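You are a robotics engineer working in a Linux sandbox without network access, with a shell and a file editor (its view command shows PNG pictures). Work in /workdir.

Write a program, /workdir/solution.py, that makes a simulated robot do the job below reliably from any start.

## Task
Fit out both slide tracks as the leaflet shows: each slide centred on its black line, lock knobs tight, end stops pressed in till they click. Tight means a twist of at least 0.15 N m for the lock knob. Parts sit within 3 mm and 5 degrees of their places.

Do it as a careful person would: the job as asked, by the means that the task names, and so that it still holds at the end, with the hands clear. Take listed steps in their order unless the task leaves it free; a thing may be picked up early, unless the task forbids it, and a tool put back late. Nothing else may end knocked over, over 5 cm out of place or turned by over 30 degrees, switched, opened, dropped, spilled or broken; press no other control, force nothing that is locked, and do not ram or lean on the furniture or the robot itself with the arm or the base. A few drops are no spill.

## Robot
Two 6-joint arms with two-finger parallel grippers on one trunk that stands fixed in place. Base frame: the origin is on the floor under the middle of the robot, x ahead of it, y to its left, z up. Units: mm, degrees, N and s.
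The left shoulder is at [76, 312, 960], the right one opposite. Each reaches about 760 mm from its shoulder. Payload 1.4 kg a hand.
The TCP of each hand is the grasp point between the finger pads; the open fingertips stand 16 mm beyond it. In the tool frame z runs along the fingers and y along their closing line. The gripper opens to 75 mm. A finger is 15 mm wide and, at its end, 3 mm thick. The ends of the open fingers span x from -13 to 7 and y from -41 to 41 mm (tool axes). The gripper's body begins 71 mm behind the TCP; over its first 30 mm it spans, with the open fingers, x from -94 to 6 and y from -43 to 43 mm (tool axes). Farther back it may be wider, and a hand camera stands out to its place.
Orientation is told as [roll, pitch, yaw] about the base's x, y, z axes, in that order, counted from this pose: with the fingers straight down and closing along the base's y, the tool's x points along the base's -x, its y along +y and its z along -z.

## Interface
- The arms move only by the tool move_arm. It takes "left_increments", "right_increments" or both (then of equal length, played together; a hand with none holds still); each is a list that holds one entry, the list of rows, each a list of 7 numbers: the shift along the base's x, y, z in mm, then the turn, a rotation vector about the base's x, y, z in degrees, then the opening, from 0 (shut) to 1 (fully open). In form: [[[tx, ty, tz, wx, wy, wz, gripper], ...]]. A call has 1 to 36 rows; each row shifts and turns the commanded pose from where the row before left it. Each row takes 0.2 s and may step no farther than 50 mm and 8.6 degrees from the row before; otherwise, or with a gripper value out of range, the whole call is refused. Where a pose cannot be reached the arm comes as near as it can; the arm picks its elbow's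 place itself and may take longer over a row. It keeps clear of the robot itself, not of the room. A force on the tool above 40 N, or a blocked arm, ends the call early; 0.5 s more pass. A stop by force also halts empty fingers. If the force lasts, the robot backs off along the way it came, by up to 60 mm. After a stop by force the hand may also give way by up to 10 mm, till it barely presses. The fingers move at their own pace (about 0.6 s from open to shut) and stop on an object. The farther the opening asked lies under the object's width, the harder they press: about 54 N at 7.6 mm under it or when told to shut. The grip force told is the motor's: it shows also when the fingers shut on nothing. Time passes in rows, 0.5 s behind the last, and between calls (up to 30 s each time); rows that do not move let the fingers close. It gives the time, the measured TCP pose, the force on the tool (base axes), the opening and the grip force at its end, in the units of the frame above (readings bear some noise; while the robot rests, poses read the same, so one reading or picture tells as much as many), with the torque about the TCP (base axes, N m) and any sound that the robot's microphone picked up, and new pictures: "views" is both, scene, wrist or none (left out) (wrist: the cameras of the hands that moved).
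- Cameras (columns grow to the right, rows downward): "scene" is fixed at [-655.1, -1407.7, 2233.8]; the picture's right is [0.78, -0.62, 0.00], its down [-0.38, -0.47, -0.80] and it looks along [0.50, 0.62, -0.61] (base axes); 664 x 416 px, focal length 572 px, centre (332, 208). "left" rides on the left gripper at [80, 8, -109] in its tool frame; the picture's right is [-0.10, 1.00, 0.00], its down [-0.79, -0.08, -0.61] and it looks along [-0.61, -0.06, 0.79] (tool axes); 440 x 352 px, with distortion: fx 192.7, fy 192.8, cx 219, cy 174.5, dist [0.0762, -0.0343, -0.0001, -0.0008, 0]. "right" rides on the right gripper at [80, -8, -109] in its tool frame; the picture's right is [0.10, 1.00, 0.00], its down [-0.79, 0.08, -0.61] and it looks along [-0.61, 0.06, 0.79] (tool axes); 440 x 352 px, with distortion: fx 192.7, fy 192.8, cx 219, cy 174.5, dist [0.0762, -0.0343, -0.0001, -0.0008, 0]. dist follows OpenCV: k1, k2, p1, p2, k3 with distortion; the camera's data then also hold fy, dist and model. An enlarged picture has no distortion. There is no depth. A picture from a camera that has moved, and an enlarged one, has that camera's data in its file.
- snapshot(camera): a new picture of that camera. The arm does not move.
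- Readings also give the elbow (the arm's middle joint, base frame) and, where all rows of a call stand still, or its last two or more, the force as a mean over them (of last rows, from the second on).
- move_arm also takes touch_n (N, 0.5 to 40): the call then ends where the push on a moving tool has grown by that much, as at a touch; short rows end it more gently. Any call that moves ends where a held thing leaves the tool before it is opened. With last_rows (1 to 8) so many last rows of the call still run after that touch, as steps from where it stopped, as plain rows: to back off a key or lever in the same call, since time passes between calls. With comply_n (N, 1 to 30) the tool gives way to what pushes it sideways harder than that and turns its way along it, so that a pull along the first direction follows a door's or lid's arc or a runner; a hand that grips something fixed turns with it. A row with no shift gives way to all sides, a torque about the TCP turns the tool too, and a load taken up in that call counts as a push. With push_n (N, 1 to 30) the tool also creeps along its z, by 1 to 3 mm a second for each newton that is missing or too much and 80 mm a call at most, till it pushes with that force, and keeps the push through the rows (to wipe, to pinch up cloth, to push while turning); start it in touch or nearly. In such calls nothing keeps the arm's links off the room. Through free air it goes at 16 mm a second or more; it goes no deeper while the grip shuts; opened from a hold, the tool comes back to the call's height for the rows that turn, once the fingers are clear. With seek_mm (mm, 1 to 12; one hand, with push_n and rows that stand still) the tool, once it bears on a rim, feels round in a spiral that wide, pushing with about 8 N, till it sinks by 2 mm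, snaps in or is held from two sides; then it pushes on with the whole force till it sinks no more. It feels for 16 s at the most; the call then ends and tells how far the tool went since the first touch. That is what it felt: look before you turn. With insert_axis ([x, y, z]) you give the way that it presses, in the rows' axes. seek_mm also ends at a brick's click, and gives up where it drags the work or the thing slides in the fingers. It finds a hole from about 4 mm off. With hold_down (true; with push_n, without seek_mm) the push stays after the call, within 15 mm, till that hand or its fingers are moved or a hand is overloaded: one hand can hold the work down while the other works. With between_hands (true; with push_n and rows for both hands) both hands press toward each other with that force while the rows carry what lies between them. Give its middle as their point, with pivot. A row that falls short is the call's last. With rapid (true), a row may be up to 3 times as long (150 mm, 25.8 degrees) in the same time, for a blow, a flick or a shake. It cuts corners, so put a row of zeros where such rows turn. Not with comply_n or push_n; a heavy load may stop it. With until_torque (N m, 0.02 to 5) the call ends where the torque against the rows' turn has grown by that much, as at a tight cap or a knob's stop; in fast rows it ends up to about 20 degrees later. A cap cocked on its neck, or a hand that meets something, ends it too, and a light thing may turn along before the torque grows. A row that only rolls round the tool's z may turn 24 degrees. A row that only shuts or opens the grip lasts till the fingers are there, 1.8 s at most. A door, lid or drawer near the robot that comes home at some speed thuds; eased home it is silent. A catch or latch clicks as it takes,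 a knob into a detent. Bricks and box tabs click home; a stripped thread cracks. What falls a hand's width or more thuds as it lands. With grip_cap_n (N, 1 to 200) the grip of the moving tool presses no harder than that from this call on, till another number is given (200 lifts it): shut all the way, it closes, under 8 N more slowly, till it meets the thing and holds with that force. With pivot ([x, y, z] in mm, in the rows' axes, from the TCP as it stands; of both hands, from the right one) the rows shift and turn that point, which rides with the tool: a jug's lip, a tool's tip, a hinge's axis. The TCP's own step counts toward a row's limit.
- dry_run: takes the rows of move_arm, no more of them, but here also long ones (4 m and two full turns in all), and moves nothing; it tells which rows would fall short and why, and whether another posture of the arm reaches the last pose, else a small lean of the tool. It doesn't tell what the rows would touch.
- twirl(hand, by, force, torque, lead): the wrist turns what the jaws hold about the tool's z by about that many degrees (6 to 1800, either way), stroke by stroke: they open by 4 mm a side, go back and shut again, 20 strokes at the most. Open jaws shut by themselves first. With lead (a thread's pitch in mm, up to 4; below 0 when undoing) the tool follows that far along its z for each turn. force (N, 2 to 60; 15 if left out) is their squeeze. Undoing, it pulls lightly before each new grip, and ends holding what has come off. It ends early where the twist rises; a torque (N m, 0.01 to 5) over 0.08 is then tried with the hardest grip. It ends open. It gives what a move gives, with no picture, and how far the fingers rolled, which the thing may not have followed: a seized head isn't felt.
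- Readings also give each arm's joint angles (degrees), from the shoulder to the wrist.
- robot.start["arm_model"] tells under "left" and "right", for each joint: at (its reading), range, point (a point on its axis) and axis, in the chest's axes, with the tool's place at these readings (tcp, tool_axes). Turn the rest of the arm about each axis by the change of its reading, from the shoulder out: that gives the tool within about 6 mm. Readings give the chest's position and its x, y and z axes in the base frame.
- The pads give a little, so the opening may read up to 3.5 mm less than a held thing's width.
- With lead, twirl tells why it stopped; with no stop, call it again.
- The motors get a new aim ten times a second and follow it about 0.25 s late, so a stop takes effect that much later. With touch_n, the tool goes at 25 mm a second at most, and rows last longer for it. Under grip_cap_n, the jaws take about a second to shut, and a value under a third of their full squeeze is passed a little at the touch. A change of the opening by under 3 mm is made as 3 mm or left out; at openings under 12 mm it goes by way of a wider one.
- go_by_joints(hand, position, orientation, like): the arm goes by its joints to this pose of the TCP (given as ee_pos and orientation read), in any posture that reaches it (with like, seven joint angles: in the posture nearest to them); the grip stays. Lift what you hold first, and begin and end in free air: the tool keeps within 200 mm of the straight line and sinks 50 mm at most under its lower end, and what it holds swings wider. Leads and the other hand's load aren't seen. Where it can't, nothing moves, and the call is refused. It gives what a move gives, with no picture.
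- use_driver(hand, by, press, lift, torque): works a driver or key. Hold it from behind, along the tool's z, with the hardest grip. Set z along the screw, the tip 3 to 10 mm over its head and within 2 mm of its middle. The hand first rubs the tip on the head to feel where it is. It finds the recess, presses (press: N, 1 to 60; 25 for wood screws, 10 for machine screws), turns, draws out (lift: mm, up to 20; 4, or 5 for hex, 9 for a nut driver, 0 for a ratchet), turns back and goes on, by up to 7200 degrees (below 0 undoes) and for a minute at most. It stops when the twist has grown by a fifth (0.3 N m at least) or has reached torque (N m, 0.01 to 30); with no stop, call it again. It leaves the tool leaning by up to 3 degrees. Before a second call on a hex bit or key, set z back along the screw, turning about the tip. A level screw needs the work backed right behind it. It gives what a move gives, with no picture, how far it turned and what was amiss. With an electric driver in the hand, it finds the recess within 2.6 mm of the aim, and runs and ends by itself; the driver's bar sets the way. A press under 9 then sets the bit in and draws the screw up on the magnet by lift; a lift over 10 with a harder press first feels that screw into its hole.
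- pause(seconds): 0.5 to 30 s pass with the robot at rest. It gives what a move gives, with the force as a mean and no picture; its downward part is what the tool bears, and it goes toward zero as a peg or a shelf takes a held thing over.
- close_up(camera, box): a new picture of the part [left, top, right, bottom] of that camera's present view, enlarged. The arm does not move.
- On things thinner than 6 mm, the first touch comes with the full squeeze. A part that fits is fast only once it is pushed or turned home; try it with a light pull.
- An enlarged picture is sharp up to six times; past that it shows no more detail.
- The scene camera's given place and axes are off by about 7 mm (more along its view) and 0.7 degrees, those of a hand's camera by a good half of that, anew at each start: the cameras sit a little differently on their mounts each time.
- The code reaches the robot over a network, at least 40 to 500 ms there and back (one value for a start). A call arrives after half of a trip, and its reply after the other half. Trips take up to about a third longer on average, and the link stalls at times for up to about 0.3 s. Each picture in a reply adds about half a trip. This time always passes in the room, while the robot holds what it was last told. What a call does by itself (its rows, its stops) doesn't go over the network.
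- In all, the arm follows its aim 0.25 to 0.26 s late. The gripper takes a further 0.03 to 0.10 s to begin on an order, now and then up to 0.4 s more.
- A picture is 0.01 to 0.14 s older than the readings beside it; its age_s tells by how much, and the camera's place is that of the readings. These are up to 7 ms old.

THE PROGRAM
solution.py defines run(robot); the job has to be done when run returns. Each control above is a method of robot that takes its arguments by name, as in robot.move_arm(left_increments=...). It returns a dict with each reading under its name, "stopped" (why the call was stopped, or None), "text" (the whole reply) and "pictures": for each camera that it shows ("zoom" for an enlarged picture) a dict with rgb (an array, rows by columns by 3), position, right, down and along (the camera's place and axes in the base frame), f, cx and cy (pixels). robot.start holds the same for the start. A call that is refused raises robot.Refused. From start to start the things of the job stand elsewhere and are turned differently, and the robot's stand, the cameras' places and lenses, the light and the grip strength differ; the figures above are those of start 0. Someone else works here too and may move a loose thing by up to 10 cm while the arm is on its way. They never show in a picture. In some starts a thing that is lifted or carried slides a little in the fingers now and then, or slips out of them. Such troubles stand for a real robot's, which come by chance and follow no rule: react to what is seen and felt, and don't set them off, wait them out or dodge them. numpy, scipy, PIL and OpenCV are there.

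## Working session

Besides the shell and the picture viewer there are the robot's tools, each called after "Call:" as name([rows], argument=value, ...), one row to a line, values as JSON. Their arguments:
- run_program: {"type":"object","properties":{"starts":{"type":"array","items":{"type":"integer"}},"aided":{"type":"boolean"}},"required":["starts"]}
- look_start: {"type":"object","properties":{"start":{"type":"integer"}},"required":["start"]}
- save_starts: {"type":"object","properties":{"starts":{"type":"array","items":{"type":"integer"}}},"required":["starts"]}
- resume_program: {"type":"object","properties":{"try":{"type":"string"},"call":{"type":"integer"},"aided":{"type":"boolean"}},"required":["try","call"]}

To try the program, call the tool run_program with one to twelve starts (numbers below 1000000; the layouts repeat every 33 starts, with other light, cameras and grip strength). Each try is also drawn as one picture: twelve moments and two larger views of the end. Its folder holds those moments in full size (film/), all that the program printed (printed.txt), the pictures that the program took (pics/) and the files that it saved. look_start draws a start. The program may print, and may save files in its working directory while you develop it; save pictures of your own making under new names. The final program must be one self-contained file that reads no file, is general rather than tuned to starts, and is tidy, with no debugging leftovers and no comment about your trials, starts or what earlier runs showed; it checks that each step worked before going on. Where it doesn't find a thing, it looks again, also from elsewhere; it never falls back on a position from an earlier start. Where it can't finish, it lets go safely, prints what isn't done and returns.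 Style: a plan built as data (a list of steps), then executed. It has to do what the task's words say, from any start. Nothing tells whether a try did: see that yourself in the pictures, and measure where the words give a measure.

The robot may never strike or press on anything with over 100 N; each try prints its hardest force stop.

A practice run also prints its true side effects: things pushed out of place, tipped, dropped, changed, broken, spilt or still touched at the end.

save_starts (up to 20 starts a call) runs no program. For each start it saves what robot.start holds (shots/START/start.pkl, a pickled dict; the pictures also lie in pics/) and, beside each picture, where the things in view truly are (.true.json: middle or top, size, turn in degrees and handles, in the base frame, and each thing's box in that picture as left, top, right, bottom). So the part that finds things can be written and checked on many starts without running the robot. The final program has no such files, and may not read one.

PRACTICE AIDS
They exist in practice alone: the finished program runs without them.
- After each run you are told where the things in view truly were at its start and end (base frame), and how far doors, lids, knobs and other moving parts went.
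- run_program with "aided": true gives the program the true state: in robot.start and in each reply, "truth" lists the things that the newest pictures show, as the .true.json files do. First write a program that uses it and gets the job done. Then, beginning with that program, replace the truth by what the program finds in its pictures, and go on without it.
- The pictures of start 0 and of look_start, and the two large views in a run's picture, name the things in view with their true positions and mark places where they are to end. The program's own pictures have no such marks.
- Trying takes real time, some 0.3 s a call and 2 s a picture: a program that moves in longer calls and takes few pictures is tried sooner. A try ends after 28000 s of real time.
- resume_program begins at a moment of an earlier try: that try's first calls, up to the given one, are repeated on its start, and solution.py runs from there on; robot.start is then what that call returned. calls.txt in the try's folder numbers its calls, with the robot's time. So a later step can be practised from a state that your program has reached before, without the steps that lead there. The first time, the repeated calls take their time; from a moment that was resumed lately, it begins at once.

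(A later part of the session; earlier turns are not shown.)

```bash
cd /workdir && cat src/a_geom.py src/b_vision.py
```

```text
"""Fits out two slide tracks with end stops, slides and lock knobs, as the leaflet shows.

All places are in the board's frame: origin in the middle of its top, y along the tracks toward the lettering,
z up. Each arm learns its own errors from pictures of the board, and every part is located in the hand's camera
before it is gripped, while it is held and after it is let go. Units: mm, degrees, N.
"""
import itertools
import math
from contextlib import contextmanager
from dataclasses import dataclass, field

import cv2
import numpy as np
from scipy.spatial import ConvexHull
from scipy.spatial.transform import Rotation


# ---------------------------------------------------------------- frames and the arm's kinematics

X, Y, Z = np.eye(3)
inv = np.linalg.inv
norm = np.linalg.norm


def unit(vector):
    return np.asarray(vector, float) / norm(vector)


def rot(vector):
    return cv2.Rodrigues(np.radians(np.asarray(vector, float)))[0]


def rotvec(matrix):
    return Rotation.from_matrix(matrix[:3, :3]).as_rotvec(degrees=True)


def pose(position=(0, 0, 0), rotation=None):
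    frame = np.eye(4)
    frame[:3, 3] = position
    if rotation is not None:
        frame[:3, :3] = rotation
    return frame


def turn(axis, degrees):
    """Frames turned about the x, y or z axis (0, 1, 2)."""
    angle = np.radians(degrees)
    frames = np.tile(np.eye(4), np.shape(angle) + (1, 1))
    a, b = (axis + 1) % 3, (axis + 2) % 3
    frames[..., a, a] = frames[..., b, b] = np.cos(angle)
    frames[..., b, a] = np.sin(angle)
    frames[..., a, b] = -np.sin(angle)
    return frames


def apply(frame, points):
    points = np.asarray(points, float)
    shift = frame[..., None, :3, 3] if points.ndim > 1 else frame[..., :3, 3]
    return points @ frame[..., :3, :3].swapaxes(-1, -2) + shift


def nudged(frame, step):
    """The frame shifted and turned in its own axes."""
    return frame @ pose(step[:3], rot(step[3:]))


def offset(frame, other):
    """The step, in the frame's axes, that takes it to the other one."""
    change = inv(frame) @ other
    return np.concatenate([change[:3, 3], rotvec(change)])


def difference(frame, other):
    """The shift and the turn, in the outer axes, that take a frame to the other one."""
    return np.concatenate([other[:3, 3] - frame[:3, 3], rotvec(other[:3, :3] @ frame[:3, :3].T)])


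def turn_between(a, b):
    """The shortest rotation that takes direction a to direction b."""
    axis = np.cross(unit(a), unit(b))
    sine = norm(axis)
    return np.eye(3) if sine < 1e-9 else rot(axis / sine * math.degrees(math.atan2(sine, unit(a) @ unit(b))))


def heading(vector):
    return math.degrees(math.atan2(vector[1], vector[0]))


TOOL_DOWN = turn(1, 180.0)
SHOULDER = {"left": pose([60, 300, 960]), "right": pose([60, -300, 960])}
SHOULDER_OUT, UPPER_ARM, FOREARM, ELBOW_BEND, WRIST = 20.0, 264.0, 252.2, 13.76, 73.4
WRIST_IN_TOOL = np.array([-44.0, 0.0, -166.9])
LINKS = [(2, pose(), 0.0), (1, pose(X * SHOULDER_OUT), 0.0), (1, pose(Z * UPPER_ARM), -ELBOW_BEND),
         (1, pose(Z * FOREARM), ELBOW_BEND), (0, pose(Z * WRIST), 0.0), (2, pose(), 0.0)]
JOINT_LOW = np.array([-148.0, -88.0, 2.0, -88.0, -88.0, -118.0])
JOINT_HIGH = np.array([148.0, 118.0, 175.0, 88.0, 88.0, 118.0])


def link_frames(joints):
    """The frames behind the six joints and then the tool's, in the shoulder's frame."""
    frames = [pose()]
    for k, (axis, shift, bend) in enumerate(LINKS):
        frames.append(frames[-1] @ shift @ turn(axis, joints[..., k] + bend))
    return frames[1:] + [frames[-1] @ pose(-WRIST_IN_TOOL)]


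def joints_for(tool):
    """The joint angles for tool poses in the shoulder's frame; not a number beyond the arm's length."""
    x, y, z = np.moveaxis(apply(tool, WRIST_IN_TOOL), -1, 0)
    swing = np.arctan2(y, x)
    local = turn(2, -np.degrees(swing)) @ tool
    pitch = np.arctan2(local[..., 0, 2], local[..., 2, 2]) % (2 * np.pi)
    side = -np.arcsin(np.clip(local[..., 1, 2], -1, 1))
    roll = np.arctan2(local[..., 1, 0], local[..., 1, 1])
    out, up = np.hypot(x, y) - SHOULDER_OUT - WRIST * np.sin(pitch), z - WRIST * np.cos(pitch)
    cosine = (out ** 2 + up ** 2 - UPPER_ARM ** 2 - FOREARM ** 2) / (2 * UPPER_ARM * FOREARM)
    bend = np.arccos(np.where(np.abs(cosine) <= 1, cosine, np.nan))
    shoulder = np.arctan2(out, up) - np.arctan2(FOREARM * np.sin(bend), UPPER_ARM + FOREARM * cosine)
    elbow = bend + math.radians(ELBOW_BEND)
    return np.degrees(np.stack([swing, shoulder, elbow, pitch - shoulder - elbow, side, roll], axis=-1))


# ---------------------------------------------------------------- shapes and their edges

class Solid:
    """A convex body: its bounding planes and its edges (start, end, two face normals, rounding, outline side)."""

    def __init__(self, corners, edges=(), rounding=0.0):
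        self.corners = np.asarray(corners, float)
        self.planes = np.unique(ConvexHull(self.corners).equations.round(5), axis=0)
        self.edges = edges
        self.rounding = rounding


def prism(outline, z0, z1, rounding=0.0):
    """An upright prism over a counter-clockwise outline."""
    low = np.array([[x, y, z0] for x, y in outline], float)
    high = low + Z * (z1 - z0)
    out = [unit(np.cross(low[(i + 1) % len(low)] - low[i], Z)) for i in range(len(low))]
    edges = []
    for i in range(len(low)):
        j = (i + 1) % len(low)
        edges += [(low[i], low[j], out[i], -Z, rounding, 0), (high[i], high[j], out[i], Z, rounding, 0),
                  (low[j], high[j], out[i], out[j], rounding, 0)]
    return Solid(np.vstack([low, high]), edges, rounding)


def box(x0, x1, y0, y1, z0, z1, rounding=0.0):
    (x0, x1), (y0, y1) = sorted((x0, x1)), sorted((y0, y1))
    return prism([(x0, y0), (x1, y0), (x1, y1), (x0, y1)], z0, z1, rounding)


def ring(centre, radius, a=X, b=Y, count=16):
    angles = np.linspace(0, 2 * np.pi, count, endpoint=False)[:, None]
    return np.asarray(centre, float) + radius / math.cos(math.pi / count) * (np.cos(angles) * a + np.sin(angles) * b)


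def stroke(start, end, normal=Z):
    return np.asarray(start, float), np.asarray(end, float), normal, normal, 0.0, 0


def drawn(loop, normal):
    """The edges of a closed line on a flat face."""
    return [stroke(a, b, normal) for a, b in zip(loop, np.roll(loop, -1, axis=0))]


def cylinder(x, y, radius, z0, z1):
    low, high = np.array([x, y, z0], float), np.array([x, y, z1], float)
    count = 16 if radius < 6 else 28
    edges = drawn(ring(low, radius, count=count), -Z) + drawn(ring(high, radius, count=count), Z)
    edges += [(low, high, X, X, radius, side) for side in (1, -1)]
    return Solid(np.vstack([ring(low, 0.98 * radius), ring(high, 0.98 * radius)]), edges)


def plain(solid):
    """The solid without edges: it only hides what is behind it."""
    return Solid(solid.corners)


class Shape:
    """A union of solids, with points strung along its edges. The true edges may stray from them by the roughness."""

    def __init__(self, solids, lines=(), spacing=1.5, roughness=0.0):
        self.solids, self.roughness = solids, roughness
        self.corners = np.vstack([solid.corners for solid in solids])
        self.middle = (self.corners.min(0) + self.corners.max(0)) / 2
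        self.planes = np.vstack([solid.planes for solid in solids])
        self.first_plane = np.cumsum([0] + [len(solid.planes) for solid in solids[:-1]])
        self.slack = np.concatenate([np.full(len(s.planes), 0.15 + 0.4 * s.rounding) for s in solids])
        edges = [edge for solid in solids for edge in solid.edges] + list(lines)
        if edges:
            self.string_points(edges, spacing)

    def string_points(self, edges, spacing):
        start, end, first, second, rounding, side = (np.array(column, float) for column in zip(*edges))
        counts = np.maximum(1, norm(end - start, axis=1) // spacing).astype(int)
        edge = np.repeat(np.arange(len(counts)), counts)
        share = np.concatenate([(np.arange(count) + 0.5) / count for count in counts])
        points = start[edge] + share[:, None] * (end - start)[edge]
        across, outward = 0.4 * (first - second)[edge], 0.4 * (first + second)[edge]
        sharp = norm(across, axis=1) > 0.01
        flanked = self.contains(points + across) | self.contains(points - across)
        seam = sharp & flanked & ~self.contains(points + outward)
        edge, self.points = edge[~seam], points[~seam]
        self.tangents = ((end - start) / norm(end - start, axis=1)[:, None])[edge]
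        self.first, self.second, self.rounding, self.side = first[edge], second[edge], rounding[edge], side[edge]

    def contains(self, points):
        height = points @ self.planes[:, :3].T + self.planes[:, 3]
        return np.maximum.reduceat(height, self.first_plane, axis=1).min(1) < 0

    def hides(self, points, eye):
        """Which points the shape covers as seen from the eye (all in the shape's axes)."""
        here = points @ self.planes[:, :3].T + self.planes[:, 3] + self.slack
        rise = self.planes[:, :3] @ eye + self.planes[:, 3] + self.slack - here
        crossing = -here / np.where(np.abs(rise) < 1e-9, 1e-9, rise)
        enter = np.maximum.reduceat(np.where(rise < 0, crossing, 0.0), self.first_plane, axis=1)
        leave = np.minimum.reduceat(np.where(rise >= 0, crossing, 1.0), self.first_plane, axis=1)
        return (np.maximum(enter, 0) < np.minimum(leave, 1)).any(1)

    def seen_from(self, eye):
        """The visible edge points, moved onto the rounded outline, and their directions."""
        ray = self.points - eye
        outward = self.first + self.second
        aside = np.cross(self.tangents, ray)
        aside /= norm(aside, axis=1)[:, None] + 1e-9
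        round_side = self.side != 0
        aside *= np.where(round_side, self.side, np.sign((aside * outward).sum(1)))[:, None]
        on_outline = round_side | ((self.first * ray).sum(1) * (self.second * ray).sum(1) < 0)
        bulge = np.where(on_outline[:, None], aside, outward / math.sqrt(2)) - outward * ~round_side[:, None]
        points = self.points + self.rounding[:, None] * bulge
        visible = ~self.hides(points, eye)
        return points[visible], self.tangents[visible]


# ---------------------------------------------------------------- pictures, and fitting shapes to them

FULL_PICTURE = (0, 0, 440, 352)


class View:
    """An undistorted picture. Covers are (shape, pose in the camera) pairs that may stand in front of things."""

    BINS = 8

    def __init__(self, picture, covers=()):
        self.rgb = np.ascontiguousarray(picture["rgb"], np.uint8)
        self.f = float(picture["f"])
        self.centre = np.array([picture["cx"], picture["cy"]], float) - 0.5
        self.size = np.array(self.rgb.shape[1::-1])
        self.covers = list(covers)
        smooth = cv2.GaussianBlur(np.sqrt(self.rgb.astype(np.float32) + 12) * 22, (0, 0), 0.8)
        self.gx = cv2.Scharr(smooth, cv2.CV_32F, 1, 0) / 32
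        self.gy = cv2.Scharr(smooth, cv2.CV_32F, 0, 1) / 32
        self.slope = np.sqrt((self.gx ** 2 + self.gy ** 2).sum(2))
        self.grain = max(0.5, float(np.percentile(self.slope, 30)) * 1.15)
        self.responses = {}

    def project(self, points):
        return points[..., :2] / np.maximum(points[..., 2:], 1.0) * self.f + self.centre

    def ray(self, pixel):
        return np.append((np.asarray(pixel) - self.centre) / self.f, 1.0)

    def shows(self, points, covers=()):
        """Which points (camera axes) are in the picture and not covered."""
        pixels = self.project(points)
        shown = (points[:, 2] > 15) & (pixels > 2).all(1) & (pixels < self.size - 3).all(1)
        for shape, frame in self.covers + list(covers):
            back = inv(frame)
            shown[shown] = ~shape.hides(apply(back, points[shown]), back[:3, 3])
        return shown

    def silhouette(self, placed):
        """A mask of the pixels that these (shape, pose in the camera) pairs fill."""
        mask = np.zeros(self.rgb.shape[:2], np.uint8)
        for shape, frame in placed:
            for solid in shape.solids:
                corners = apply(frame, solid.corners)
                if corners[:, 2].max() > 15:
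                    cv2.fillConvexPoly(mask, cv2.convexHull(self.project(corners).round().astype(np.int32)), 1)
        return mask

    def shows_all_round(self, points, radius):
        """Which points (camera axes) have all that lies within the radius in the picture, beside the gripper."""
        room = cv2.distanceTransform(np.pad(1 - self.silhouette(self.covers), 1), cv2.DIST_L2, 3)
        u, v = np.clip(self.project(points) + 1, 0, self.size + 1).astype(int).T
        return room[v, u] * np.maximum(points[:, 2], 0) ** 1.5 > radius * self.f * np.sqrt(norm(points, axis=1))

    def outline(self, shape, frame, covers=()):
        """The visible edge points of a shape at this pose in the camera: in its axes, as pixels, and their normals."""
        points, tangents = shape.seen_from(inv(frame)[:3, 3])
        placed = apply(frame, points)
        pixels = self.project(placed)
        along = self.project(placed + 0.1 * tangents @ frame[:3, :3].T) - pixels
        length = norm(along, axis=1)
        keep = self.shows(placed, covers) & (length * placed[:, 2] > 0.025 * self.f)
        return points[keep], pixels[keep], along[keep, ::-1] * [1, -1] / length[keep, None]

    def edges_near(self, pixels, normals, reach):
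        """Offsets along each normal at which the picture has an edge of that direction, and their clearness."""
        steps = np.arange(-reach - 1, reach + 2, dtype=np.float32)
        grid = (pixels[:, None] + steps[None, :, None] * normals[:, None]).astype(np.float32)
        gx, gy = (cv2.remap(g, grid, None, cv2.INTER_CUBIC) for g in (self.gx, self.gy))
        nx, ny = normals[:, None, None, 0], normals[:, None, None, 1]
        across = norm(gx * nx + gy * ny, axis=2)
        along = norm(gx * ny - gy * nx, axis=2)[:, 1:-1]
        before, here, after = across[:, :-2], across[:, 1:-1], across[:, 2:]
        peak = (here > before) & (here >= after) & (here > 2.2 * along)
        offsets = steps[1:-1] + 0.5 * (after - before) / np.maximum(2 * here - before - after, 1e-6) * peak
        return offsets, peak * np.clip((here / self.grain - 2) / 4, 0, 1)

    def response(self, shrink):
        """For each edge direction, a shrunken map of how near a clear edge of that direction is."""
        if shrink not in self.responses:
            maps = []
            for angle in np.arange(self.BINS) * np.pi / self.BINS:
                across = norm(self.gx * math.cos(angle) + self.gy * math.sin(angle), axis=2)
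                along = norm(self.gy * math.cos(angle) - self.gx * math.sin(angle), axis=2)
                clear = np.clip(((across - 1.7 * along) / self.grain - 1.5) / 5, 0, 1).astype(np.float32)
                clear = cv2.dilate(clear, np.ones((shrink | 1, shrink | 1), np.uint8))
                maps.append(cv2.GaussianBlur(clear, (0, 0), 0.6 * shrink)[::shrink, ::shrink])
            maps = np.array(maps)
            self.responses[shrink] = maps - 0.6 * maps.mean(0)
        return self.responses[shrink]

    def best_swing(self, shape, frame, reach, covers=(), shrink=3):
        """The swing about the camera, of up to reach pixels, that brings a shape onto most edges; and its score."""
        _, pixels, normals = self.outline(shape, frame, covers)
        count = len(pixels)
        if count < 12:
            return pose(), 0.0
        pixels, normals = pixels[::1 + count // 220], normals[::1 + count // 220]
        maps, reach = self.response(shrink), int(reach / shrink) + 1
        rows, columns = maps.shape[1:]
        bins = np.round(np.arctan2(normals[:, 1], normals[:, 0]) * self.BINS / np.pi).astype(int) % self.BINS
        total = np.zeros((2 * reach + 1, 2 * reach + 1), np.float32)
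        for (u, v), k in zip((np.round(pixels / shrink).astype(int) - reach).tolist(), bins.tolist()):
            u0, v0, u1, v1 = max(u, 0), max(v, 0), min(u + 2 * reach + 1, columns), min(v + 2 * reach + 1, rows)
            total[v0 - v:v1 - v, u0 - u:u1 - u] += maps[k, v0:v1, u0:u1]
        shift = (np.array(np.unravel_index(total.argmax(), total.shape))[::-1] - reach) * shrink
        middle = pixels.mean(0)
        swing = turn_between(self.ray(middle), self.ray(middle + shift))
        return pose(rotation=swing), float(total.max()) / len(pixels) * count ** 0.3

    def colour_share(self, mask, colour):
        """The share of the masked pixels that have this colour."""
        hue, saturation, value = cv2.cvtColor(self.rgb, cv2.COLOR_RGB2HSV)[mask > 0].astype(float).T
        if not len(hue):
            return 0.0
        if colour == "black":
            shade = value / np.percentile(self.rgb.max(2), 65)
            return float(np.mean((shade < 0.8) & (shade * saturation < 55)))
        if colour == "pale":
            return float(np.mean((saturation < 100) & (value > 0.3 * np.median(self.rgb.max(2)))))
        middle, width, least = {"yellow": (25, 8, 105), "red": (178, 10, 105), "green": (70, 22, 80)}[colour]
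        return float(np.mean((np.abs((hue - middle + 90) % 180 - 90) <= width) & (saturation > least)))


@dataclass
class Fit:
    frame: np.ndarray
    score: float = 0.0
    count: int = 0
    information: np.ndarray = field(default_factory=lambda: np.zeros((6, 6)))

    @property
    def merit(self):
        return (self.score - 0.3) * self.count ** 0.4


def spread(shift, angle, axes=np.eye(3)):
    """The covariance of a pose with these standard errors along and about the given axes."""
    both = np.kron(np.eye(2), axes)
    return both @ np.diag(np.concatenate([np.broadcast_to(shift, 3), np.broadcast_to(angle, 3)]) ** 2.0) @ both.T


def carried(frame, covariance):
    """A pose's covariance in a frame's own axes, told in the outer ones."""
    adjoint = np.kron(np.eye(2), frame[:3, :3])
    adjoint[:3, 3:] = np.radians(np.cross(frame[:3, 3], frame[:3, :3].T).T)
    return adjoint @ covariance @ adjoint.T


def fit_shape(views, shape, frame, covariance, reaches=(8, 5, 3, 2), anchor=None, covers=()):
    """Refines a shape's pose in the camera so that its edges lie on those of the pictures (all from one place).

    The covariance, in the shape's axes, ties the pose to the anchor. The score is the share of the outline that
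    found an edge.
    """
    anchor, prior = frame if anchor is None else anchor, inv(covariance)
    slack = max(1.5, shape.roughness * views[0].f / max(frame[2, 3], 40))
    for reach in np.maximum(reaches, round(slack + 0.4)):
        found = []
        for view in views:
            points, pixels, normals = view.outline(shape, frame, covers)
            if len(points):
                offsets, clearness = view.edges_near(pixels, normals, reach)
                targets = offsets + ((pixels - view.centre) * normals).sum(1)[:, None]
                found.append((points, normals * view.f, targets, clearness))
        if sum(len(item[0]) for item in found) < 12:
            return Fit(frame)
        points, normals, targets, clearness = (np.concatenate(column) for column in zip(*found))
        rows = np.arange(len(points))
        for width in np.geomspace(0.8 * reach, max(slack / 2.1, 0.25 * reach), 5):
            placed = apply(frame, points)
            reading = (placed[:, :2] * normals).sum(1) / placed[:, 2]
            misses = targets - reading[:, None]
            weights = clearness / (1 + (misses / width) ** 2) ** 2
            pick = weights.argmax(1)
            miss, weight = misses[rows, pick], weights[rows, pick] / (2 * width) ** 2
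            slope = (np.column_stack([normals, -reading]) / placed[:, 2:]) @ frame[:3, :3]
            jacobian = np.hstack([slope, np.radians(np.cross(points, slope))])
            information = (jacobian.T * weight) @ jacobian
            pull = (jacobian.T * weight) @ miss + prior @ offset(frame, anchor)
            frame = nudged(frame, np.linalg.solve(information + prior, pull))
    score = np.minimum(2 * clearness[rows, pick], 1) * (np.abs(miss) < slack)
    return Fit(frame, float(score.mean()), len(points), information)
```

```bash
cd /workdir && cat src/c_models.py src/d_arm.py
```

```text
# ---------------------------------------------------------------- the bench and the parts

BENCH = -12.0
BENCH_LOW, BENCH_HIGH = np.array([-240.0, -640.0]), np.array([335.0, 468.0])
BOARD_HALF = np.array([95.0, 230.0])
TRACK_X, TRACK_TOP, TRACK_END, STOP_Y = 48.0, 12.0, 150.0, 128.0
BOSS = np.array([18.6, 0.0, 31.5])
PIN_TIP = np.array([0.0, 0.0, -35.0])
PIN_FREE, THREAD_LENGTH, THREAD_TURNS = 6.5, 6.0, 6
KNOB_HOME = BOSS[2] - PIN_TIP[2] - PIN_FREE - THREAD_LENGTH
SIDES = (1, -1)


def board_shape():
    solids, lines = [box(-95, 95, -230, 230, BENCH, 0)], []
    for x in (TRACK_X, -TRACK_X):
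        solids += [box(x - 12, x + 12, -141.5, 141.5, 7, TRACK_TOP), plain(box(x - 5, x + 5, -141.5, 141.5, 0, 7))]
        for s in SIDES:
            nose = [(12, 141.5), (9, TRACK_END), (-9, TRACK_END), (-12, 141.5)]
            solids.append(prism([(x + s * across, s * along) for across, along in nose], 7, TRACK_TOP))
            lines += drawn(ring((x, s * STOP_Y, TRACK_TOP), 3.5, count=12), Z)
    for y in (-75, 0, 75):
        lines += drawn([(-91, y - 2, 0), (91, y - 2, 0), (91, y + 2, 0), (-91, y + 2, 0)], Z)
    return Shape(solids, lines, spacing=3.5)


def runner(length):
    """The C-shaped body that every slide has."""
    return [box(-length, length, -17, 17, 12.8, 18, 0.5)] + [
        solid for s in SIDES for solid in (box(-length, length, s * 12.45, s * 17, 6.2, 12.8, 0.5),
                                           box(-length, length, s * 6.5, s * 17, 0, 6.2, 0.5))]


BOARD = board_shape()
SNAP = Shape(runner(16) + [cylinder(0, 0, 7.5, 18, 19.4), plain(cylinder(0, 0, 4.4, 18, 23)),
                           plain(cylinder(0, 0, 3.6, 18, 25))],
             drawn(ring((0, 0, 25), 3.7), Z)
             + [stroke((-16, s * 17, z), (16, s * 17, z), s * Y) for s in SIDES for z in (6.2, 12.8)])
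EYE = Shape(runner(16) + [box(-14, 14, -5, 5, 18, 40, 0.5)],
            [edge for s in SIDES for edge in drawn(ring((0, s * 5, 29), 6.7, X, Z), s * Y)])
CAR = Shape(runner(31) + [box(-29.2, -5.4, s * 4.6, s * 9.5, 18, 44.3, 0.5) for s in SIDES]
            + [cylinder(BOSS[0], 0, 7.6, 18, BOSS[2])],
            [edge for s in SIDES for edge in drawn(ring((-17.5, s * 9.5, 33.7), 3.5, X, Z), s * Y)]
            + drawn(ring(BOSS, 4.3), Z))
STOP = Shape([box(-12, 12, -17, 17, 12.3, 23.2, 2)] + [box(-12, 12, s * 12.6, s * 17, 0, 12.3, 0.7) for s in SIDES])
KNOB = Shape([cylinder(0, 0, 12.2, -7, 6.9), cylinder(0, 0, 5.9, -23, -7), cylinder(0, 0, 3, PIN_TIP[2], -23)],
             drawn(ring((0, 0, 6.9), 5), Z), roughness=0.75)

HOOD_FRAME = [box(-168, 142, -624, -509, BENCH, 24), box(-170, 130, -640, -513, BENCH, 176)]
NEXT_JOB = [box(-240, 335, -900, -624, BENCH, 40), box(60, 335, -900, -690, BENCH, 260)]
SCREW_BOX = box(228, 295, -514, -406, BENCH, 30)
WEBBING = cylinder(240, 350, 62, BENCH, 14)
KNOB_BLOCK = box(53, 87, 282, 375, BENCH, 5)
FURNITURE = Shape([plain(solid) for solid in HOOD_FRAME + NEXT_JOB + [SCREW_BOX, WEBBING, KNOB_BLOCK]])
ROBOT_DECK = Shape([plain(box(-100, 170, -460, 460, 833, 905))])


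def leaflet_shape(margin):
    """The leaning leaflet as a ramp of slabs, with the edges of its face."""
    xs = np.linspace(-96, 37, 14)
    solids = [box(a - margin, 96 + margin, -210 - margin, 210 + margin, 0, (b + 96) * 2) for a, b in zip(xs, xs[1:])]
    return Shape([plain(solid) for solid in solids])


LEAFLET, LEAFLET_ANYWHERE = leaflet_shape(4), leaflet_shape(60)
LEAFLET_FACE = Shape([plain(box(0, 1, 0, 1, -2, -1))],
                     drawn([(-96, -210, 0), (37, -210, 265), (37, 210, 265), (-96, 210, 0)], -X), spacing=6)


# ---------------------------------------------------------------- the gripper, in the tool's axes

OPEN, SHUT = 75.0, -2.1
PAD, LENS = np.array([0.0, 0.0, 9.0]), np.array([80.0, 0.0, -109.0])
FINGER_SECTIONS = [(16, -7, 2.7), (-12, -30, 7.5), (-45, -58, 21.1), (-60, -94, 28), (-71, -94, 28)]


def finger_shape(side):
    """One finger with its pad at y = 0, a little oversize. A section is (z, x of its back, thickness)."""
    rings = [[(x, side * y, z + 0.6) for x in (back - 0.6, 7) for y in (-0.6, thick + 0.6)]
             for z, back, thick in FINGER_SECTIONS]
    return Shape([Solid(a + b) for a, b in zip(rings, rings[1:])])


def finger_edges(gap):
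    """The fingers' outline as the hand's own camera sees it."""
    lines = [((6, 3.1, 13), (6.1, 7, -9.5)), ((6.1, 8.5, -14.5), (6.4, 19, -40)), ((5.5, 0.9, 16), (5.8, 1.9, 16))]
    if gap > 5:
        lines += [((3, 0.1, 15.7), (-4.6, -0.15, 14.8)), ((-10.2, -0.1, 10.9), (-35.3, 1.05, -18.3))]
    return Shape([plain(box(-91, -90, 0, 1, -91, -90))],
                 [stroke(*(np.add(ends, Y * gap / 2) * [1, s, 1]), X) for ends in lines for s in SIDES], spacing=0.9)


FINGERS = {side: finger_shape(side) for side in SIDES}
PALM = Shape([plain(box(-94, 11, -48, 48, -101, -70)), plain(cylinder(-44, 0, 32, -170, -101))])
TIP_POINTS = np.array([(x, y, z) for z, back, thick in ((16, -6, 2.7), (9, -12, 3.9), (2, -18, 5.1), (-5, -24, 6.3))
                       for x in np.linspace(back, 6, 5) for y in (0, thick)])
PAD_POINTS = np.array([(x, 0, z) for z in range(17, -30, -3) for x in np.linspace(0.85 * z - 22, 8, 12)])
FINGER_POINTS = np.array([(x, y, z)
                          for z, back, thick in ((-16, -33, 9), (-30, -45, 15), (-45, -58, 21), (-60, -94, 28))
                          for x in np.linspace(back + 3, 3, 3 - z // 15) for y in (5, thick - 3)])
PALM_POINTS = np.array(list(itertools.product(np.linspace(-94, 6, 7), np.linspace(-43, 43, 6), (-71, -101))))
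BOOM_POINTS = np.linspace((0, 0, -125), (70, 0, -122), 6)
CAMERA_POINTS = np.array([(88, 8, -119), (88, -8, -119)])


def gripper(gap):
    return [(FINGERS[s], pose(Y * s * gap / 2)) for s in SIDES] + [(PALM, pose())]


class Terrain:
    """The height of everything on the bench, on a grid."""

    CELL, CORNER, SIZE = 2.0, np.array([-640.0, -900.0]), np.array([560, 820])

    def __init__(self, placed):
        self.maps = {0: np.full(self.SIZE, BENCH, np.float32)}
        bodies = [apply(frame, solid.corners) for shape, frame in placed for solid in shape.solids]
        for corners in sorted(bodies, key=lambda corners: corners[:, 2].max()):
            cells = ((corners[:, :2] - self.CORNER) / self.CELL * 16)[:, ::-1].astype(np.int32)
            footprint = cv2.convexHull(np.ascontiguousarray(cells))
            cv2.fillConvexPoly(self.maps[0], footprint, float(corners[:, 2].max()), shift=4)

    def height(self, points, radius=0):
        """The greatest height within the radius of each point."""
        if radius not in self.maps:
            size = 2 * int(radius / self.CELL) + 1
            kernel = cv2.getStructuringElement(cv2.MORPH_ELLIPSE if radius < 20 else cv2.MORPH_RECT, (size, size))
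            self.maps[radius] = cv2.dilate(self.maps[0], kernel)
        cells = np.clip(((points[..., :2] - self.CORNER) / self.CELL + 0.5).astype(int), 0, self.SIZE - 1)
        return self.maps[radius][cells[..., 0], cells[..., 1]]

    def headroom(self, points, radius, margin=0):
        """How far balls of that radius (last but one axis) could sink, keeping a margin to the sides."""
        return (points[..., 2] - radius - self.height(points, radius + margin)).min(-1)


# ---------------------------------------------------------------- one arm: its errors, its moves and its camera

class Trouble(Exception):
    """Something went other than planned; a new look may mend it."""


JOINT_LAG = np.array([0.25, 0.8, 0.6, 0.45, 0.35, 0.35])
STIFFNESS = np.radians([80.0, 80.0, 80.0, 10.0, 10.0, 10.0])
ERROR_SIZES = np.array([2.0] * 6 + [30.0] * 3 + [1.5, 1.5, 4.0] + [1.0] * 3 + [0.4] * 3)
POSE_NOISE = spread(0.5, 0.1)


def camera_pose(picture):
    left, _, right = np.linalg.svd(np.array([picture["right"], picture["down"], picture["along"]]).T)
    return pose(picture["position"], left @ right)


def fit_fingers(outlines, anchor):
    """The tool's pose in the camera, near the anchor, from (view, edges) pairs. Its score is that of the worse pair."""
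    view, edges = outlines[0]
    frame, covariance, score = view.best_swing(edges, anchor, 45)[0] @ anchor, spread(4, 0.35), 1.0
    for view, edges in outlines:
        fit = fit_shape([view], edges, frame, covariance, (10, 7, 4, 2, 2), anchor)
        anchor = frame = fit.frame
        covariance, score = inv(inv(covariance) + fit.information) + spread(0.1, 0.02), min(score, fit.score)
    return Fit(frame, score)


def rows_through(aims, pace, grip):
    """The rows of move_arm that lead through these joint angles, at most pace mm each."""
    rows = []
    for start, end in zip(aims, aims[1:]):
        count = int(np.abs(end - start).max() // 8) + 1
        while np.abs(end - start).max() > 1e-6:
            tools = link_frames(np.linspace(start, end, count + 1))[-1]
            steps = np.array([difference(a, b) for a, b in zip(tools, tools[1:])])
            excess = max(norm(steps[:, :3], axis=1).max() / pace, norm(steps[:, 3:], axis=1).max() / min(8.2, pace / 3))
            if excess <= 1:
                rows += [step + [grip] for step in steps.tolist()]
                break
            count = max(count + 1, int(count * excess))
    return rows


class Arm:
    def __init__(self, robot, hand):
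        self.robot, self.hand = robot, hand
        self.side = 1 if hand == "left" else -1
        self.heard = ""
        self.read(robot.start)
        tool = SHOULDER[hand] @ link_frames(self.joints)[-1]
        self.mount = self.told_mount = inv(tool) @ camera_pose(robot.start["pictures"][hand])
        self.base, self.errors, self.mend, self.sightings = SHOULDER[hand], np.zeros(18), pose(), []
        self.aim, self.halt = self.joints, None
        self.lag, self.dip = np.array([JOINT_LAG, -JOINT_LAG]), 0.0
        self.opening, self.load, self.held, self.width = OPEN, None, None, 0.0

    def read(self, reply):
        turned = Rotation.from_euler("xyz", reply[self.hand + "_orientation"], degrees=True).as_matrix()
        self.joints = joints_for(inv(SHOULDER[self.hand]) @ pose(reply[self.hand + "_ee_pos"], turned) @ TOOL_DOWN)
        self.gap, self.torque = reply[self.hand + "_finger_gap"], reply[self.hand + "_torque"][2]
        self.heard += str(reply.get("heard") or "")
        self.reply = reply

    # Where the arm truly is. Its errors are six joint offsets, a step of its base and a step of its tool;
    # the mend is what the latest look showed beyond these.

    def frames(self, joints, errors=None):
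        base, errors = (self.mend @ self.base, self.errors) if errors is None else (self.base, errors)
        frames = [nudged(base, errors[6:12]) @ frame for frame in link_frames(joints + errors[:6])]
        return frames[:-1] + [nudged(frames[-1], errors[12:])]

    @property
    def tool(self):
        return self.frames(self.joints)[-1]

    @property
    def camera(self):
        return self.tool @ self.mount

    def solve(self, tools):
        base = nudged(self.mend @ self.base, self.errors[6:12])
        return joints_for(inv(base) @ tools @ inv(nudged(pose(), self.errors[12:]))) - self.errors[:6]

    def strain(self, joints):
        """A cost for being near a joint's limit or full stretch; infinite where there is no room to work."""
        room = np.minimum(joints - JOINT_LOW, JOINT_HIGH - joints).min(-1)
        bend = joints[..., 2] - ELBOW_BEND + min(self.errors[2], 0)
        cost = np.maximum(12 - room, 0) * 0.15 + np.maximum(50 - bend, 0) ** 2 / 300 + np.maximum(bend - 125, 0) * 0.1
        return np.where((room > 3) & (bend > 14), cost, np.inf)

    def headroom(self, terrain, joints, gaps, load=None, margin=0):
        """How far the arm could sink from each of these postures, with the load's points (tool axes) in the hand."""
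        frames = self.frames(joints)
        tool = frames[-1]
        aside = (tool[:, :3, 1] * np.reshape(gaps, (-1, 1)) / 2)[:, None]
        groups = [(apply(tool, points * [1, s, 1]) + s * aside, radius)
                  for points, radius in ((TIP_POINTS, 2), (FINGER_POINTS, 6)) for s in SIDES]
        groups += [(apply(tool, PALM_POINTS), 8), (apply(tool, BOOM_POINTS), 12), (apply(tool, CAMERA_POINTS), 18),
                   (apply(frames[5], [(0, 0, 50), (0, 0, 0)]), 36), (apply(frames[3], [(0, 0, 0), (70, 0, 73)]), 44),
                   (apply(frames[2], [(0, 0, 130), (0, 0, 190)]), 44)]
        if load is not None:
            groups.append((apply(tool, load), 2))
        return np.min([terrain.headroom(points, radius, margin) for points, radius in groups], axis=0)

    # Learning the errors from pictures.

    def learn(self):
        """Fits the errors to all sightings: (joints, the camera's pose as seen, its covariance)."""
        joints = np.array([sighting[0] for sighting in self.sightings])
        back = inv(np.array([sighting[1] for sighting in self.sightings]))
        weights = np.linalg.cholesky(inv(np.array([sighting[2] for sighting in self.sightings]) + POSE_NOISE))

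        def misses(errors):
            change = back @ self.frames(joints, errors)[-1] @ self.mount
            steps = np.hstack([change[:, :3, 3], Rotation.from_matrix(change[:, :3, :3]).as_rotvec(degrees=True)])
            return np.einsum("nij,ni->nj", weights, steps)

        for _ in range(4):
            miss = misses(self.errors)
            trust = np.repeat(1 / (1 + (miss ** 2).sum(1) / 25), 6)
            slope = np.array([(misses(self.errors + 0.01 * step) - miss).ravel() / 0.01 for step in np.eye(18)])
            self.information = (slope * trust) @ slope.T + np.diag(ERROR_SIZES ** -2)
            self.errors = self.errors - np.linalg.solve(
                self.information, (slope * trust) @ miss.ravel() + self.errors / ERROR_SIZES ** 2)
        self.mend = pose()

    def doubt(self):
        """The covariance of the camera's present pose, in its own axes."""
        cameras = [self.frames(self.joints, self.errors + 0.01 * step)[-1] @ self.mount for step in np.eye(19, 18)]
        slope = np.array([offset(cameras[-1], camera) / 0.01 for camera in cameras[:-1]])
        return slope.T @ inv(self.information) @ slope + POSE_NOISE

    def find_fingers(self):
        """Finds how the camera sits on the gripper from the outline of the shut and the open fingers."""
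        outlines = []
        for gap in (SHUT, OPEN):
            self.grip(max(gap, 0))
            outlines.append((self.picture((120, 110, 320, 270), covered=False), finger_edges(gap)))
        fits = [fit_fingers(outlines, pose(Z * depth) @ inv(self.told_mount)) for depth in range(-28, 29, 7)]
        fit = max(fits, key=lambda fit: fit.score)
        if fit.score > 0.55:
            self.mount = inv(fit.frame)
        return fit.score > 0.55

    def picture(self, area=FULL_PICTURE, covered=True):
        picture = self.robot.close_up(camera=self.hand, box=[float(edge) for edge in area])["pictures"]["zoom"]
        self.joints = joints_for(inv(SHOULDER[self.hand]) @ camera_pose(picture) @ inv(self.told_mount))
        return View(picture, [(shape, inv(self.mount) @ frame) for shape, frame in gripper(self.gap) if covered])

    def close_up(self, point, radius):
        """A picture of what lies within the radius of a point."""
        x, y, depth = apply(inv(self.camera), point)
        depth = max(depth, 40.0)
        half = np.clip(193 * radius * math.hypot(x, y, depth) / depth ** 2, 30, 176) * np.array([1.25, 1])
        middle = np.clip(np.array([x, y]) / depth * 193 + (219, 174.5), half, FULL_PICTURE[2:] - half)
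        return self.picture([*(middle - half), *(middle + half)])

    # Moving. Each joint comes to rest short of its aim, so the aims lie that much beyond the goals.

    def send(self, rows, **options):
        for first in range(0, len(rows), 36):
            reply = self.robot.move_arm(**{self.hand + "_increments": [rows[first:first + 36]]}, **options)
            self.read(reply)
            if reply["stopped"] or any("out of reach" in key for key in reply):
                self.halt = reply["stopped"] or "out of reach"
                self.get_in_step()
                return False
        return True

    def still(self, count=1):
        return [[0.0] * 6 + [self.opening / OPEN]] * count

    def grip(self, opening, **options):
        self.opening = float(np.clip(opening, 0, OPEN))
        return self.send(self.still(2), **options)

    def get_in_step(self):
        """Sets the robot's aim, which is unknown at first and after a call that ended early, to where the arm is."""
        tool = SHOULDER[self.hand] @ link_frames(self.joints)[-1] @ TOOL_DOWN
        turned = Rotation.from_matrix(tool[:3, :3]).as_euler("xyz", degrees=True)
        self.aim = self.joints
        try:
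            self.read(self.robot.go_by_joints(hand=self.hand, position=tool[:3, 3].tolist(),
                                              orientation=turned.tolist(),
                                              like=list(self.reply[self.hand + "_joint angles"])))
        except self.robot.Refused:
            pass

    def drive(self, path, pace=40.0, free=True, winds=None, hold=1, **options):
        """Goes through a list of postures, and in free air learns how far each joint stays behind its aim.

        Winds are added to the aims, to press on something.
        """
        if not np.isfinite(path).all():
            raise Trouble("a place is out of reach")
        aims, here, start = [self.aim], self.joints, self.joints
        for goal, wind in zip(path, np.zeros(np.shape(path)) if winds is None else winds):
            step = goal - here
            lag = self.lag.mean(0) + (self.lag[0] - self.lag[1]) / 2 * np.clip(step / 0.12, -1, 1)
            if winds is None and np.abs(here + lag - aims[-1]).max() > 0.3 and np.abs(step).max() > 0.6:
                aims.append(here + lag)
            aims.append(goal + lag + wind)
            here = goal
        aims = np.clip(aims, JOINT_LOW + [0, 0, 16, 0, 0, 0], JOINT_HIGH)
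        rows = rows_through(aims, pace, self.opening / OPEN)
        if rows and norm(rows[-1][:3]) > 4 and winds is None:
            rows[-1:] = [[share * step for step in rows[-1][:6]] + rows[-1][6:] for share in (0.55, 0.3, 0.15)]
        self.aim = aims[-1]
        if not self.send(rows + self.still(hold), **options):
            return False
        if free:
            moved = np.array([np.minimum(way * step, way * (self.joints - start)) > 0.5 for way in SIDES])
            self.lag += 0.15 * moved * np.clip(self.aim - self.joints - self.lag, -1, 1)
        return True

    def glide(self, goal, pace=15.0, free=True, **options):
        """Takes the tool to a pose in a straight line."""
        start = self.tool
        step = difference(start, goal)
        shares = np.linspace(0, 1, int(max(norm(step[:3]) / 30, norm(step[3:]) / 8)) + 2)[1:]
        tools = np.array([pose(start[:3, 3] + s * step[:3], rot(s * step[3:]) @ start[:3, :3]) for s in shares])
        if not self.drive(self.solve(tools), pace, free, **options):
            raise Trouble(f"the {self.hand} arm was stopped: {self.halt}")

    def wind_up(self, joints, force, point, torque=(0, 0, 0)):
        """How far the joints' aims must lie beyond a posture for a point of the tool to exert a force and a torque."""
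        frames = self.frames(joints)
        lever = apply(frames[-1], point) - np.array([frame[:3, 3] for frame in frames[:-1]])
        axes = np.array([frame[:3, axis] for frame, (axis, _, _) in zip(frames, LINKS)])
        return (axes * (np.cross(lever / 1000, force) + torque)).sum(1) / STIFFNESS

    def bear(self, steps, point, pace=8.0, hold=1):
        """Goes through (tool pose, force) steps in touch with the work. The forces act at a point of the tool."""
        path = self.solve(np.array([tool for tool, _ in steps]))
        winds = [self.wind_up(joints, force, point) for joints, (_, force) in zip(path, steps)]
        return self.drive(path, pace, False, winds, hold)

    def settle(self, goal, tolerance, point=PAD, tries=6):
        """Glides to a pose and corrects till a point of the tool is within the tolerance (per axis) of its place."""
        for _ in range(tries):
            self.glide(goal)
            if (np.abs(apply(goal, point) - apply(self.tool, point)) <= tolerance).all():
                return True
        return False
```

```bash
cd /workdir && sed -n 1,280p src/e_bench.py
```

```text
# ---------------------------------------------------------------- the kinds of part

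def resting(shape, frame):
    """The pose, turned like the frame, in which the shape lies on the plane z = 0 with its middle over the origin."""
    middle = apply(frame, shape.middle)
    return pose([-middle[0], -middle[1], -apply(frame, shape.corners)[:, 2].min()]) @ frame


def slants(shape):
    """The turns that lay a shape on those slanted faces of its hull on which it can rest."""
    planes = ConvexHull(shape.corners).equations
    normals, levels = planes[:, :3], planes[:, 3]
    feet = shape.middle - normals * (normals @ shape.middle + levels)[:, None]
    steady = np.unique(normals[(feet @ normals.T + levels).max(1) < 0.001].round(2), axis=0)
    return [pose(rotation=turn_between(normal, -Z)) for normal in steady if np.abs(normal).max() < 0.99]


@dataclass(eq=False)
class Kind:
    """Period: the turn about z that leaves it the same. A hold is (closing axis, width, point, greatest lean, cost).

    Serves tells by a grip and its width whether the part can be put in its place with it. A fit to a picture with
    the sure score proves that the part is there; one with the least score is enough to keep track of it.
    """
    name: str
    shape: Shape
    colour: str
    count: int
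    period: int
    holds: list
    tilts: tuple = (0,)
    serves: object = lambda grip, width: True
    least_score: float = 0.5
    sure_score: float = 0.62

    def __post_init__(self):
        """Lists the grips (the tool in the part's axes) at which the shut fingers touch nothing but the hold."""
        across = {"x": turn(2, -90), "y": pose(), "z": turn(0, 90)}
        grips = [(pose(point) @ across[closing] @ turn(1, lean) @ turn(2, flip) @ TOOL_DOWN @ pose(-PAD), width, cost)
                 for closing, width, point, limit, cost in self.holds for flip in (0, 180)
                 for lean in np.arange(-180, 180, 7.5) if abs(lean) <= limit]
        grips = [(grip, width, cost) for grip, width, cost in grips if not any(
            self.shape.contains(apply(grip, PAD_POINTS + Y * side * (width / 2 + 1))).any() for side in SIDES)]
        self.grips, self.widths, self.costs = (np.array(column) for column in zip(*grips))
        self.serving = np.array([self.serves(grip, width) for grip, width, _ in grips])
        self.length = float(np.ptp(self.shape.corners[:, 0]))
        self.radius = float(norm(self.shape.corners - self.shape.middle, axis=1).max())

    def rests(self, tumbled):
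        if not tumbled:
            return [resting(self.shape, turn(1, tilt)) for tilt in self.tilts]
        tips = [] if self.shape is KNOB else [turn(0, 90), turn(0, -90), turn(1, 90), turn(1, -90), *slants(self.shape)]
        return [resting(self.shape, tip) for tip in tips + [turn(0, 180)]]


SLIDE_HOLDS = [("x", 32, (0, 0, 14.5), 180, 0.3), ("y", 34, (0, 0, 12), 180, 0)]
EYE_HOLDS = SLIDE_HOLDS + [("x", 28, (0, 0, 32), 60, 0.8), ("y", 10, (0, 0, 33), 60, 1.0)]
CAR_HOLDS = [("x", 62, (0, 0, 14.5), 180, 0.6), ("y", 34, (-3, 0, 12), 180, 0),
             ("y", 19, (-15, 0, 35), 60, 5), ("x", 23.8, (-17.3, 0, 38), 60, 6)]
STOP_HOLDS = [("x", 24, (0, 0, 17.5), 180, 0), ("x", 24, (0, 0, 21), 60, 1.0), ("y", 34, (0, 0, 15), 180, 0)]
END_STOP = Kind("end stop", STOP, "yellow", 4, 180, STOP_HOLDS, serves=lambda grip, width: width == 24)
SNAP_SLIDE = Kind("snap slide", SNAP, "pale", 2, 180, SLIDE_HOLDS, least_score=0.58, sure_score=0.69)
HINGE_CAR = Kind("hinge car", CAR, "pale", 2, 360, CAR_HOLDS, least_score=0.52, sure_score=0.67)
RED_EYE = Kind("red eye slide", EYE, "red", 1, 180, EYE_HOLDS)
GREEN_EYE = Kind("green eye slide", EYE, "green", 1, 180, EYE_HOLDS)
KNOB_HOLDS = [("y", 25.6, (0, 0, 0), 180, 0), ("y", 12, (0, 0, -17), 180, 1.5), ("y", 12, (0, 0, -23), 180, 2.5),
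              ("y", 6, (0, 0, -31), 180, 5), ("z", 42, (0, 0, -14), 180, 1.5)]
LOCK_KNOB = Kind("lock knob", KNOB, "black", 2, 15, KNOB_HOLDS, tilts=(90, 72, 106), least_score=0.64, sure_score=0.71,
                 serves=lambda grip, width: width == 25.6 and unit(apply(grip, LENS))[2] < 0.87)
KINDS = [END_STOP, SNAP_SLIDE, HINGE_CAR, RED_EYE, GREEN_EYE, LOCK_KNOB]


@dataclass(eq=False)
class Part:
    """Fast: pressed home or screwed tight. Propped: fallen onto or against something. Turns: how far screwed in."""
    kind: Kind
    frame: np.ndarray
    fast: bool = False
    propped: bool = False
    turns: float = 0.0

    @property
    def middle(self):
        return apply(self.frame, self.kind.shape.middle)

    def in_line(self, x, slack=4.5, skew=10):
        """Whether it stands upright on the line of the track at x, and turned as it is to sit there."""
        along = -self.frame[1, 0] if self.kind.period == 360 else abs(self.frame[1, 0])
        turned = along < math.cos(math.radians(skew)) and self.kind is not LOCK_KNOB
        return abs(self.frame[0, 3] - x) < slack and self.frame[2, 2] > 0.985 and not turned

    def is_on(self, x):
        """Whether it sits on the track at x, if only with its end; or, if it is a knob, in a boss there."""
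        level = KNOB_HOME + THREAD_LENGTH / 2 if self.kind is LOCK_KNOB else 0
        engaged = abs(self.frame[1, 3]) < TRACK_END + self.kind.length / 2 - 8
        return engaged and self.in_line(x, 6, 18) and abs(self.frame[2, 3] - level) < (7 if level else 5)

    def faces(self, x):
        """Whether it stands before the open end of the track at x, ready to be pushed on."""
        front = self.frame[1, 3] + self.kind.length / 2
        return -26 < front + TRACK_END <= 8 and self.in_line(x, 4, 7) and abs(self.frame[2, 3]) < 4

    @property
    def fitted(self):
        return any(self.is_on(side * TRACK_X) for side in SIDES)


def on_track(x, y, z=0.0):
    """The pose of a slide or stop on a track; a hinge car then has its ears toward the lettering."""
    return pose([x, y, z]) @ turn(2, -90)


def floor_at(point):
    return 0.0 if (np.abs(point[:2]) < BOARD_HALF).all() else BENCH


def squared_up(kind, frame):
    """A fitted pose without what is only noise: a slight tilt, or a knob's turn about its own axis."""
    rotation = frame[:3, :3]
    if kind is LOCK_KNOB:
        if abs(rotation[2, 2]) > 0.97:
            return pose(frame[:3, 3], turn(1, 0 if rotation[2, 2] > 0 else 180)[:3, :3])
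        level = unit(np.cross(Z, rotation[:, 2]))
        return pose(frame[:3, 3], np.column_stack([np.cross(level, rotation[:, 2]), level, rotation[:, 2]]))
    up = rotation[:, np.abs(rotation[2]).argmax()]
    if abs(up[2]) < math.cos(math.radians(4)):
        return frame
    middle = apply(frame, kind.shape.middle)
    return pose(middle, turn_between(up * np.sign(up[2]), Z) @ rotation) @ pose(-kind.shape.middle)


# ---------------------------------------------------------------- the bench as far as it is known

HOVER = 45.0
AS_LAID, TUMBLED, PROPPED = range(3)
ANY_TURN = Rotation.random(1200, 0).as_matrix()
FIRST_LOOKS = [(-20, 5, 85, 80, 0, -20), (-42, 5, 85, 80, 0, -20), (5, 10, 80, 80, 0, 0), (-30, 0, 85, 70, 0, 0)]
TUCKED = np.array([45.0, -10, 110, 70, 0, 0])
BENCH_RIM = np.vstack([np.linspace((*start, BENCH), (*end, BENCH), 600) for start, end in itertools.pairwise(
    [BENCH_LOW, (BENCH_LOW[0], BENCH_HIGH[1]), BENCH_HIGH, (BENCH_HIGH[0], BENCH_LOW[1])])])
BENCH_CELLS = np.array([(x, y, BENCH + 15) for x in range(-220, 300, 40) for y in range(-490, 460, 40)], float)


def mirrored(arm, joints):
    """A posture of the left arm, for either arm."""
    return np.multiply(joints, [arm.side, 1, 1, 1, arm.side, arm.side]).astype(float)


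class Bench:
    def __init__(self, robot):
        self.arms = [Arm(robot, "right"), Arm(robot, "left")]
        self.busy = None
        self.parts, self.shunned = [], []
        self.leaflet, self.leaflet_merit = (LEAFLET_ANYWHERE, pose([226, 0, BENCH])), 0.0
        self.deck = None
        self.random = np.random.default_rng(0)

    def fixtures(self):
        return [(BOARD, pose()), (FURNITURE, pose()), self.leaflet]

    def placed(self, without=()):
        """The parts that lie on the bench."""
        without = [*without, *(arm.load for arm in self.arms)]
        return [(part.kind.shape, part.frame) for part in self.parts if part not in without]

    def terrain(self, without=()):
        return Terrain(self.fixtures() + [(ROBOT_DECK, self.deck)] + self.placed(without))

    def covers(self, arm, without=(), near=None):
        """The parts that may hide something from the camera, in its axes."""
        if arm.load:
            arm.load.frame = arm.tool @ arm.held
        return [(part.kind.shape, inv(arm.camera) @ part.frame) for part in self.parts
                if part not in without and (near is None or norm(part.middle - near) < 130)]

    # Getting about.

    def lifted(self, arm, joints, level):
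        """Postures with the tool raised to a level; those that lean and stray the least come first."""
        tool = arm.frames(joints)[-1]
        rise = level - tool[2, 3]
        if rise < 5:
            return joints[None]
        outward = unit((tool[:3, 3] - arm.base[:3, 3]) * [1, 1, 0])
        aside = np.cross(outward, Z)
        choices = arm.solve(np.array([
            pose(tool[:3, 3] + rise * (Z - inward * outward + across * aside), rot(aside * lean) @ tool[:3, :3])
            for across in (0, 0.4, -0.4, 1, -1) for inward in (0, 0.3, 0.7, 1.5) for lean in (0, 5, 10, 17, 25, 35)]))
        return choices[np.isfinite(arm.strain(choices))]

    def route(self, arm, goal, margin):
        """The postures on the lowest way to a goal that clears everything by the margin, if there is one."""
        terrain, gap = self.terrain(), arm.gap
        load = apply(arm.held, arm.load.kind.shape.corners) if arm.load else None

        def room(start, end, sideways):
            postures = np.linspace(start, end, int(np.abs(end - start).max() / 1.2) + 2)
            return arm.headroom(terrain, postures, gap, load, sideways).min()

        def way_out(end, level):
            tops, least = self.lifted(arm, end, level), min(room(end, end, 0), 0) - 1
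            tops = tops[arm.headroom(terrain, tops, gap, load, margin) > margin] if len(tops) else tops
            return next((top for top in tops if room(end, top, 0) >= least), None)

        heights = [arm.frames(joints)[-1][2, 3] for joints in (arm.joints, goal)]
        levels = [min(heights)] + [max(heights) + rise for rise in (0, 25, 50, 80, 120, 170)]
        for tuck, level in itertools.product((False, True), levels):
            up, over = way_out(arm.joints, level), way_out(goal, level)
            if up is not None and over is not None:
                way = [up] + [np.r_[end[0], TUCKED[1:5], end[5]] for end in (up, over) if tuck] + [over]
                if all(room(a, b, margin) > margin for a, b in zip(way, way[1:])):
                    return [via for via in way if (via != arm.joints).any() and (via != goal).any()] + [goal]
        return None

    def withdraw(self, arm, height=HOVER):
        """Raises the tool from the work. False if something holds it back."""
        level = arm.tool[2, 3]
        path = np.vstack([self.lifted(arm, arm.joints, level + rise)[:1] for rise in (min(12, height / 2), height)])
        return not len(path) or arm.drive(path, pace=20, free=False) and arm.tool[2, 3] - level > 0.4 * height

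    def take_up(self, arm, opening):
        """Makes an arm the working one and sets its empty jaws, above anything that they would meet."""
        self.give_way_to(arm)
        if abs(arm.opening - opening) > 0.5:
            gaps = np.linspace(arm.gap, opening, 8)
            room = arm.headroom(self.terrain(), np.tile(arm.joints, (len(gaps), 1)), gaps, margin=4).min()
            if room < 6:
                self.withdraw(arm, 12 - room)
            arm.grip(opening)

    def travel(self, arm, goal, margin=12):
        """Moves an arm to a posture, over everything in its way."""
        if not np.isfinite(goal).all():
            raise Trouble("a place is out of reach")
        self.give_way_to(arm)
        path = self.route(arm, goal, margin) or self.route(arm, goal, margin // 2)
        if not path:
            raise Trouble(f"the {arm.hand} arm has no free way")
        if not arm.drive(path, pace=30 if arm.load else 45):
            raise Trouble(f"the {arm.hand} arm was stopped on its way: {arm.halt}")

    def give_way_to(self, arm):
        """Parks the other arm, if it was the last to work."""
        if self.busy not in (None, arm):
            self.travel(self.busy, mirrored(self.busy, TUCKED))
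        self.busy = arm

    def outlooks(self, arm, lowest, margin):
        """Many different postures above the bench from which the hand's camera can look."""
        joints = self.random.uniform((-75, -10, 45, 135, -22, -85), (75, 60, 120, 185, 22, 85), (6000, 6))
        joints[:, 3] -= joints[:, 1] + joints[:, 2]
        heights = arm.frames(joints)[-1][:, 2, 3]
        joints = joints[(arm.strain(joints) < 1) & (heights > lowest) & (heights < lowest + 110)]
        return joints[arm.headroom(self.terrain(), joints, 0, margin=margin) > margin]

    def in_sight(self, arm, joints, points, farthest):
        """Which points the camera has before it, beside the shut fingers, in each of these postures."""
        seen = apply(inv(arm.frames(joints)[-1] @ arm.mount), points)
        u, v = (seen[..., :2] / np.maximum(seen[..., 2:], 1)).transpose(2, 0, 1)
        beside = v < -0.2 + 0.9 * np.minimum(np.abs(u), 0.6)
        return beside & (np.abs(u) < 0.95) & (v > -0.72) & (norm(seen, axis=-1) < farthest)

    # Finding the board, and with it the arms' errors.

    def find_board(self, arm):
        """Seeks the board with nothing known of the arm but its readings, and makes the board the origin."""
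        for posture in FIRST_LOOKS:
            arm.drive([mirrored(arm, posture)])
            if not arm.find_fingers():
                continue
            arm.grip(0)
            view, fits = arm.picture(), []
            for x, y, yaw in itertools.product((380, 470, 560), range(-240, 241, 80), (-7, 0, 7)):
                guess = inv(arm.camera) @ pose([x, y, 750], rot(Z * yaw))
                swing, score = view.best_swing(BOARD, guess, 28)
                fits.append(Fit(swing @ guess, score))
            fits = [fit_shape([view], BOARD, fit.frame, spread(25, 4), (10, 8, 6, 4, 3, 2))
                    for fit in sorted(fits, key=lambda fit: -fit.score)[:6]]
```

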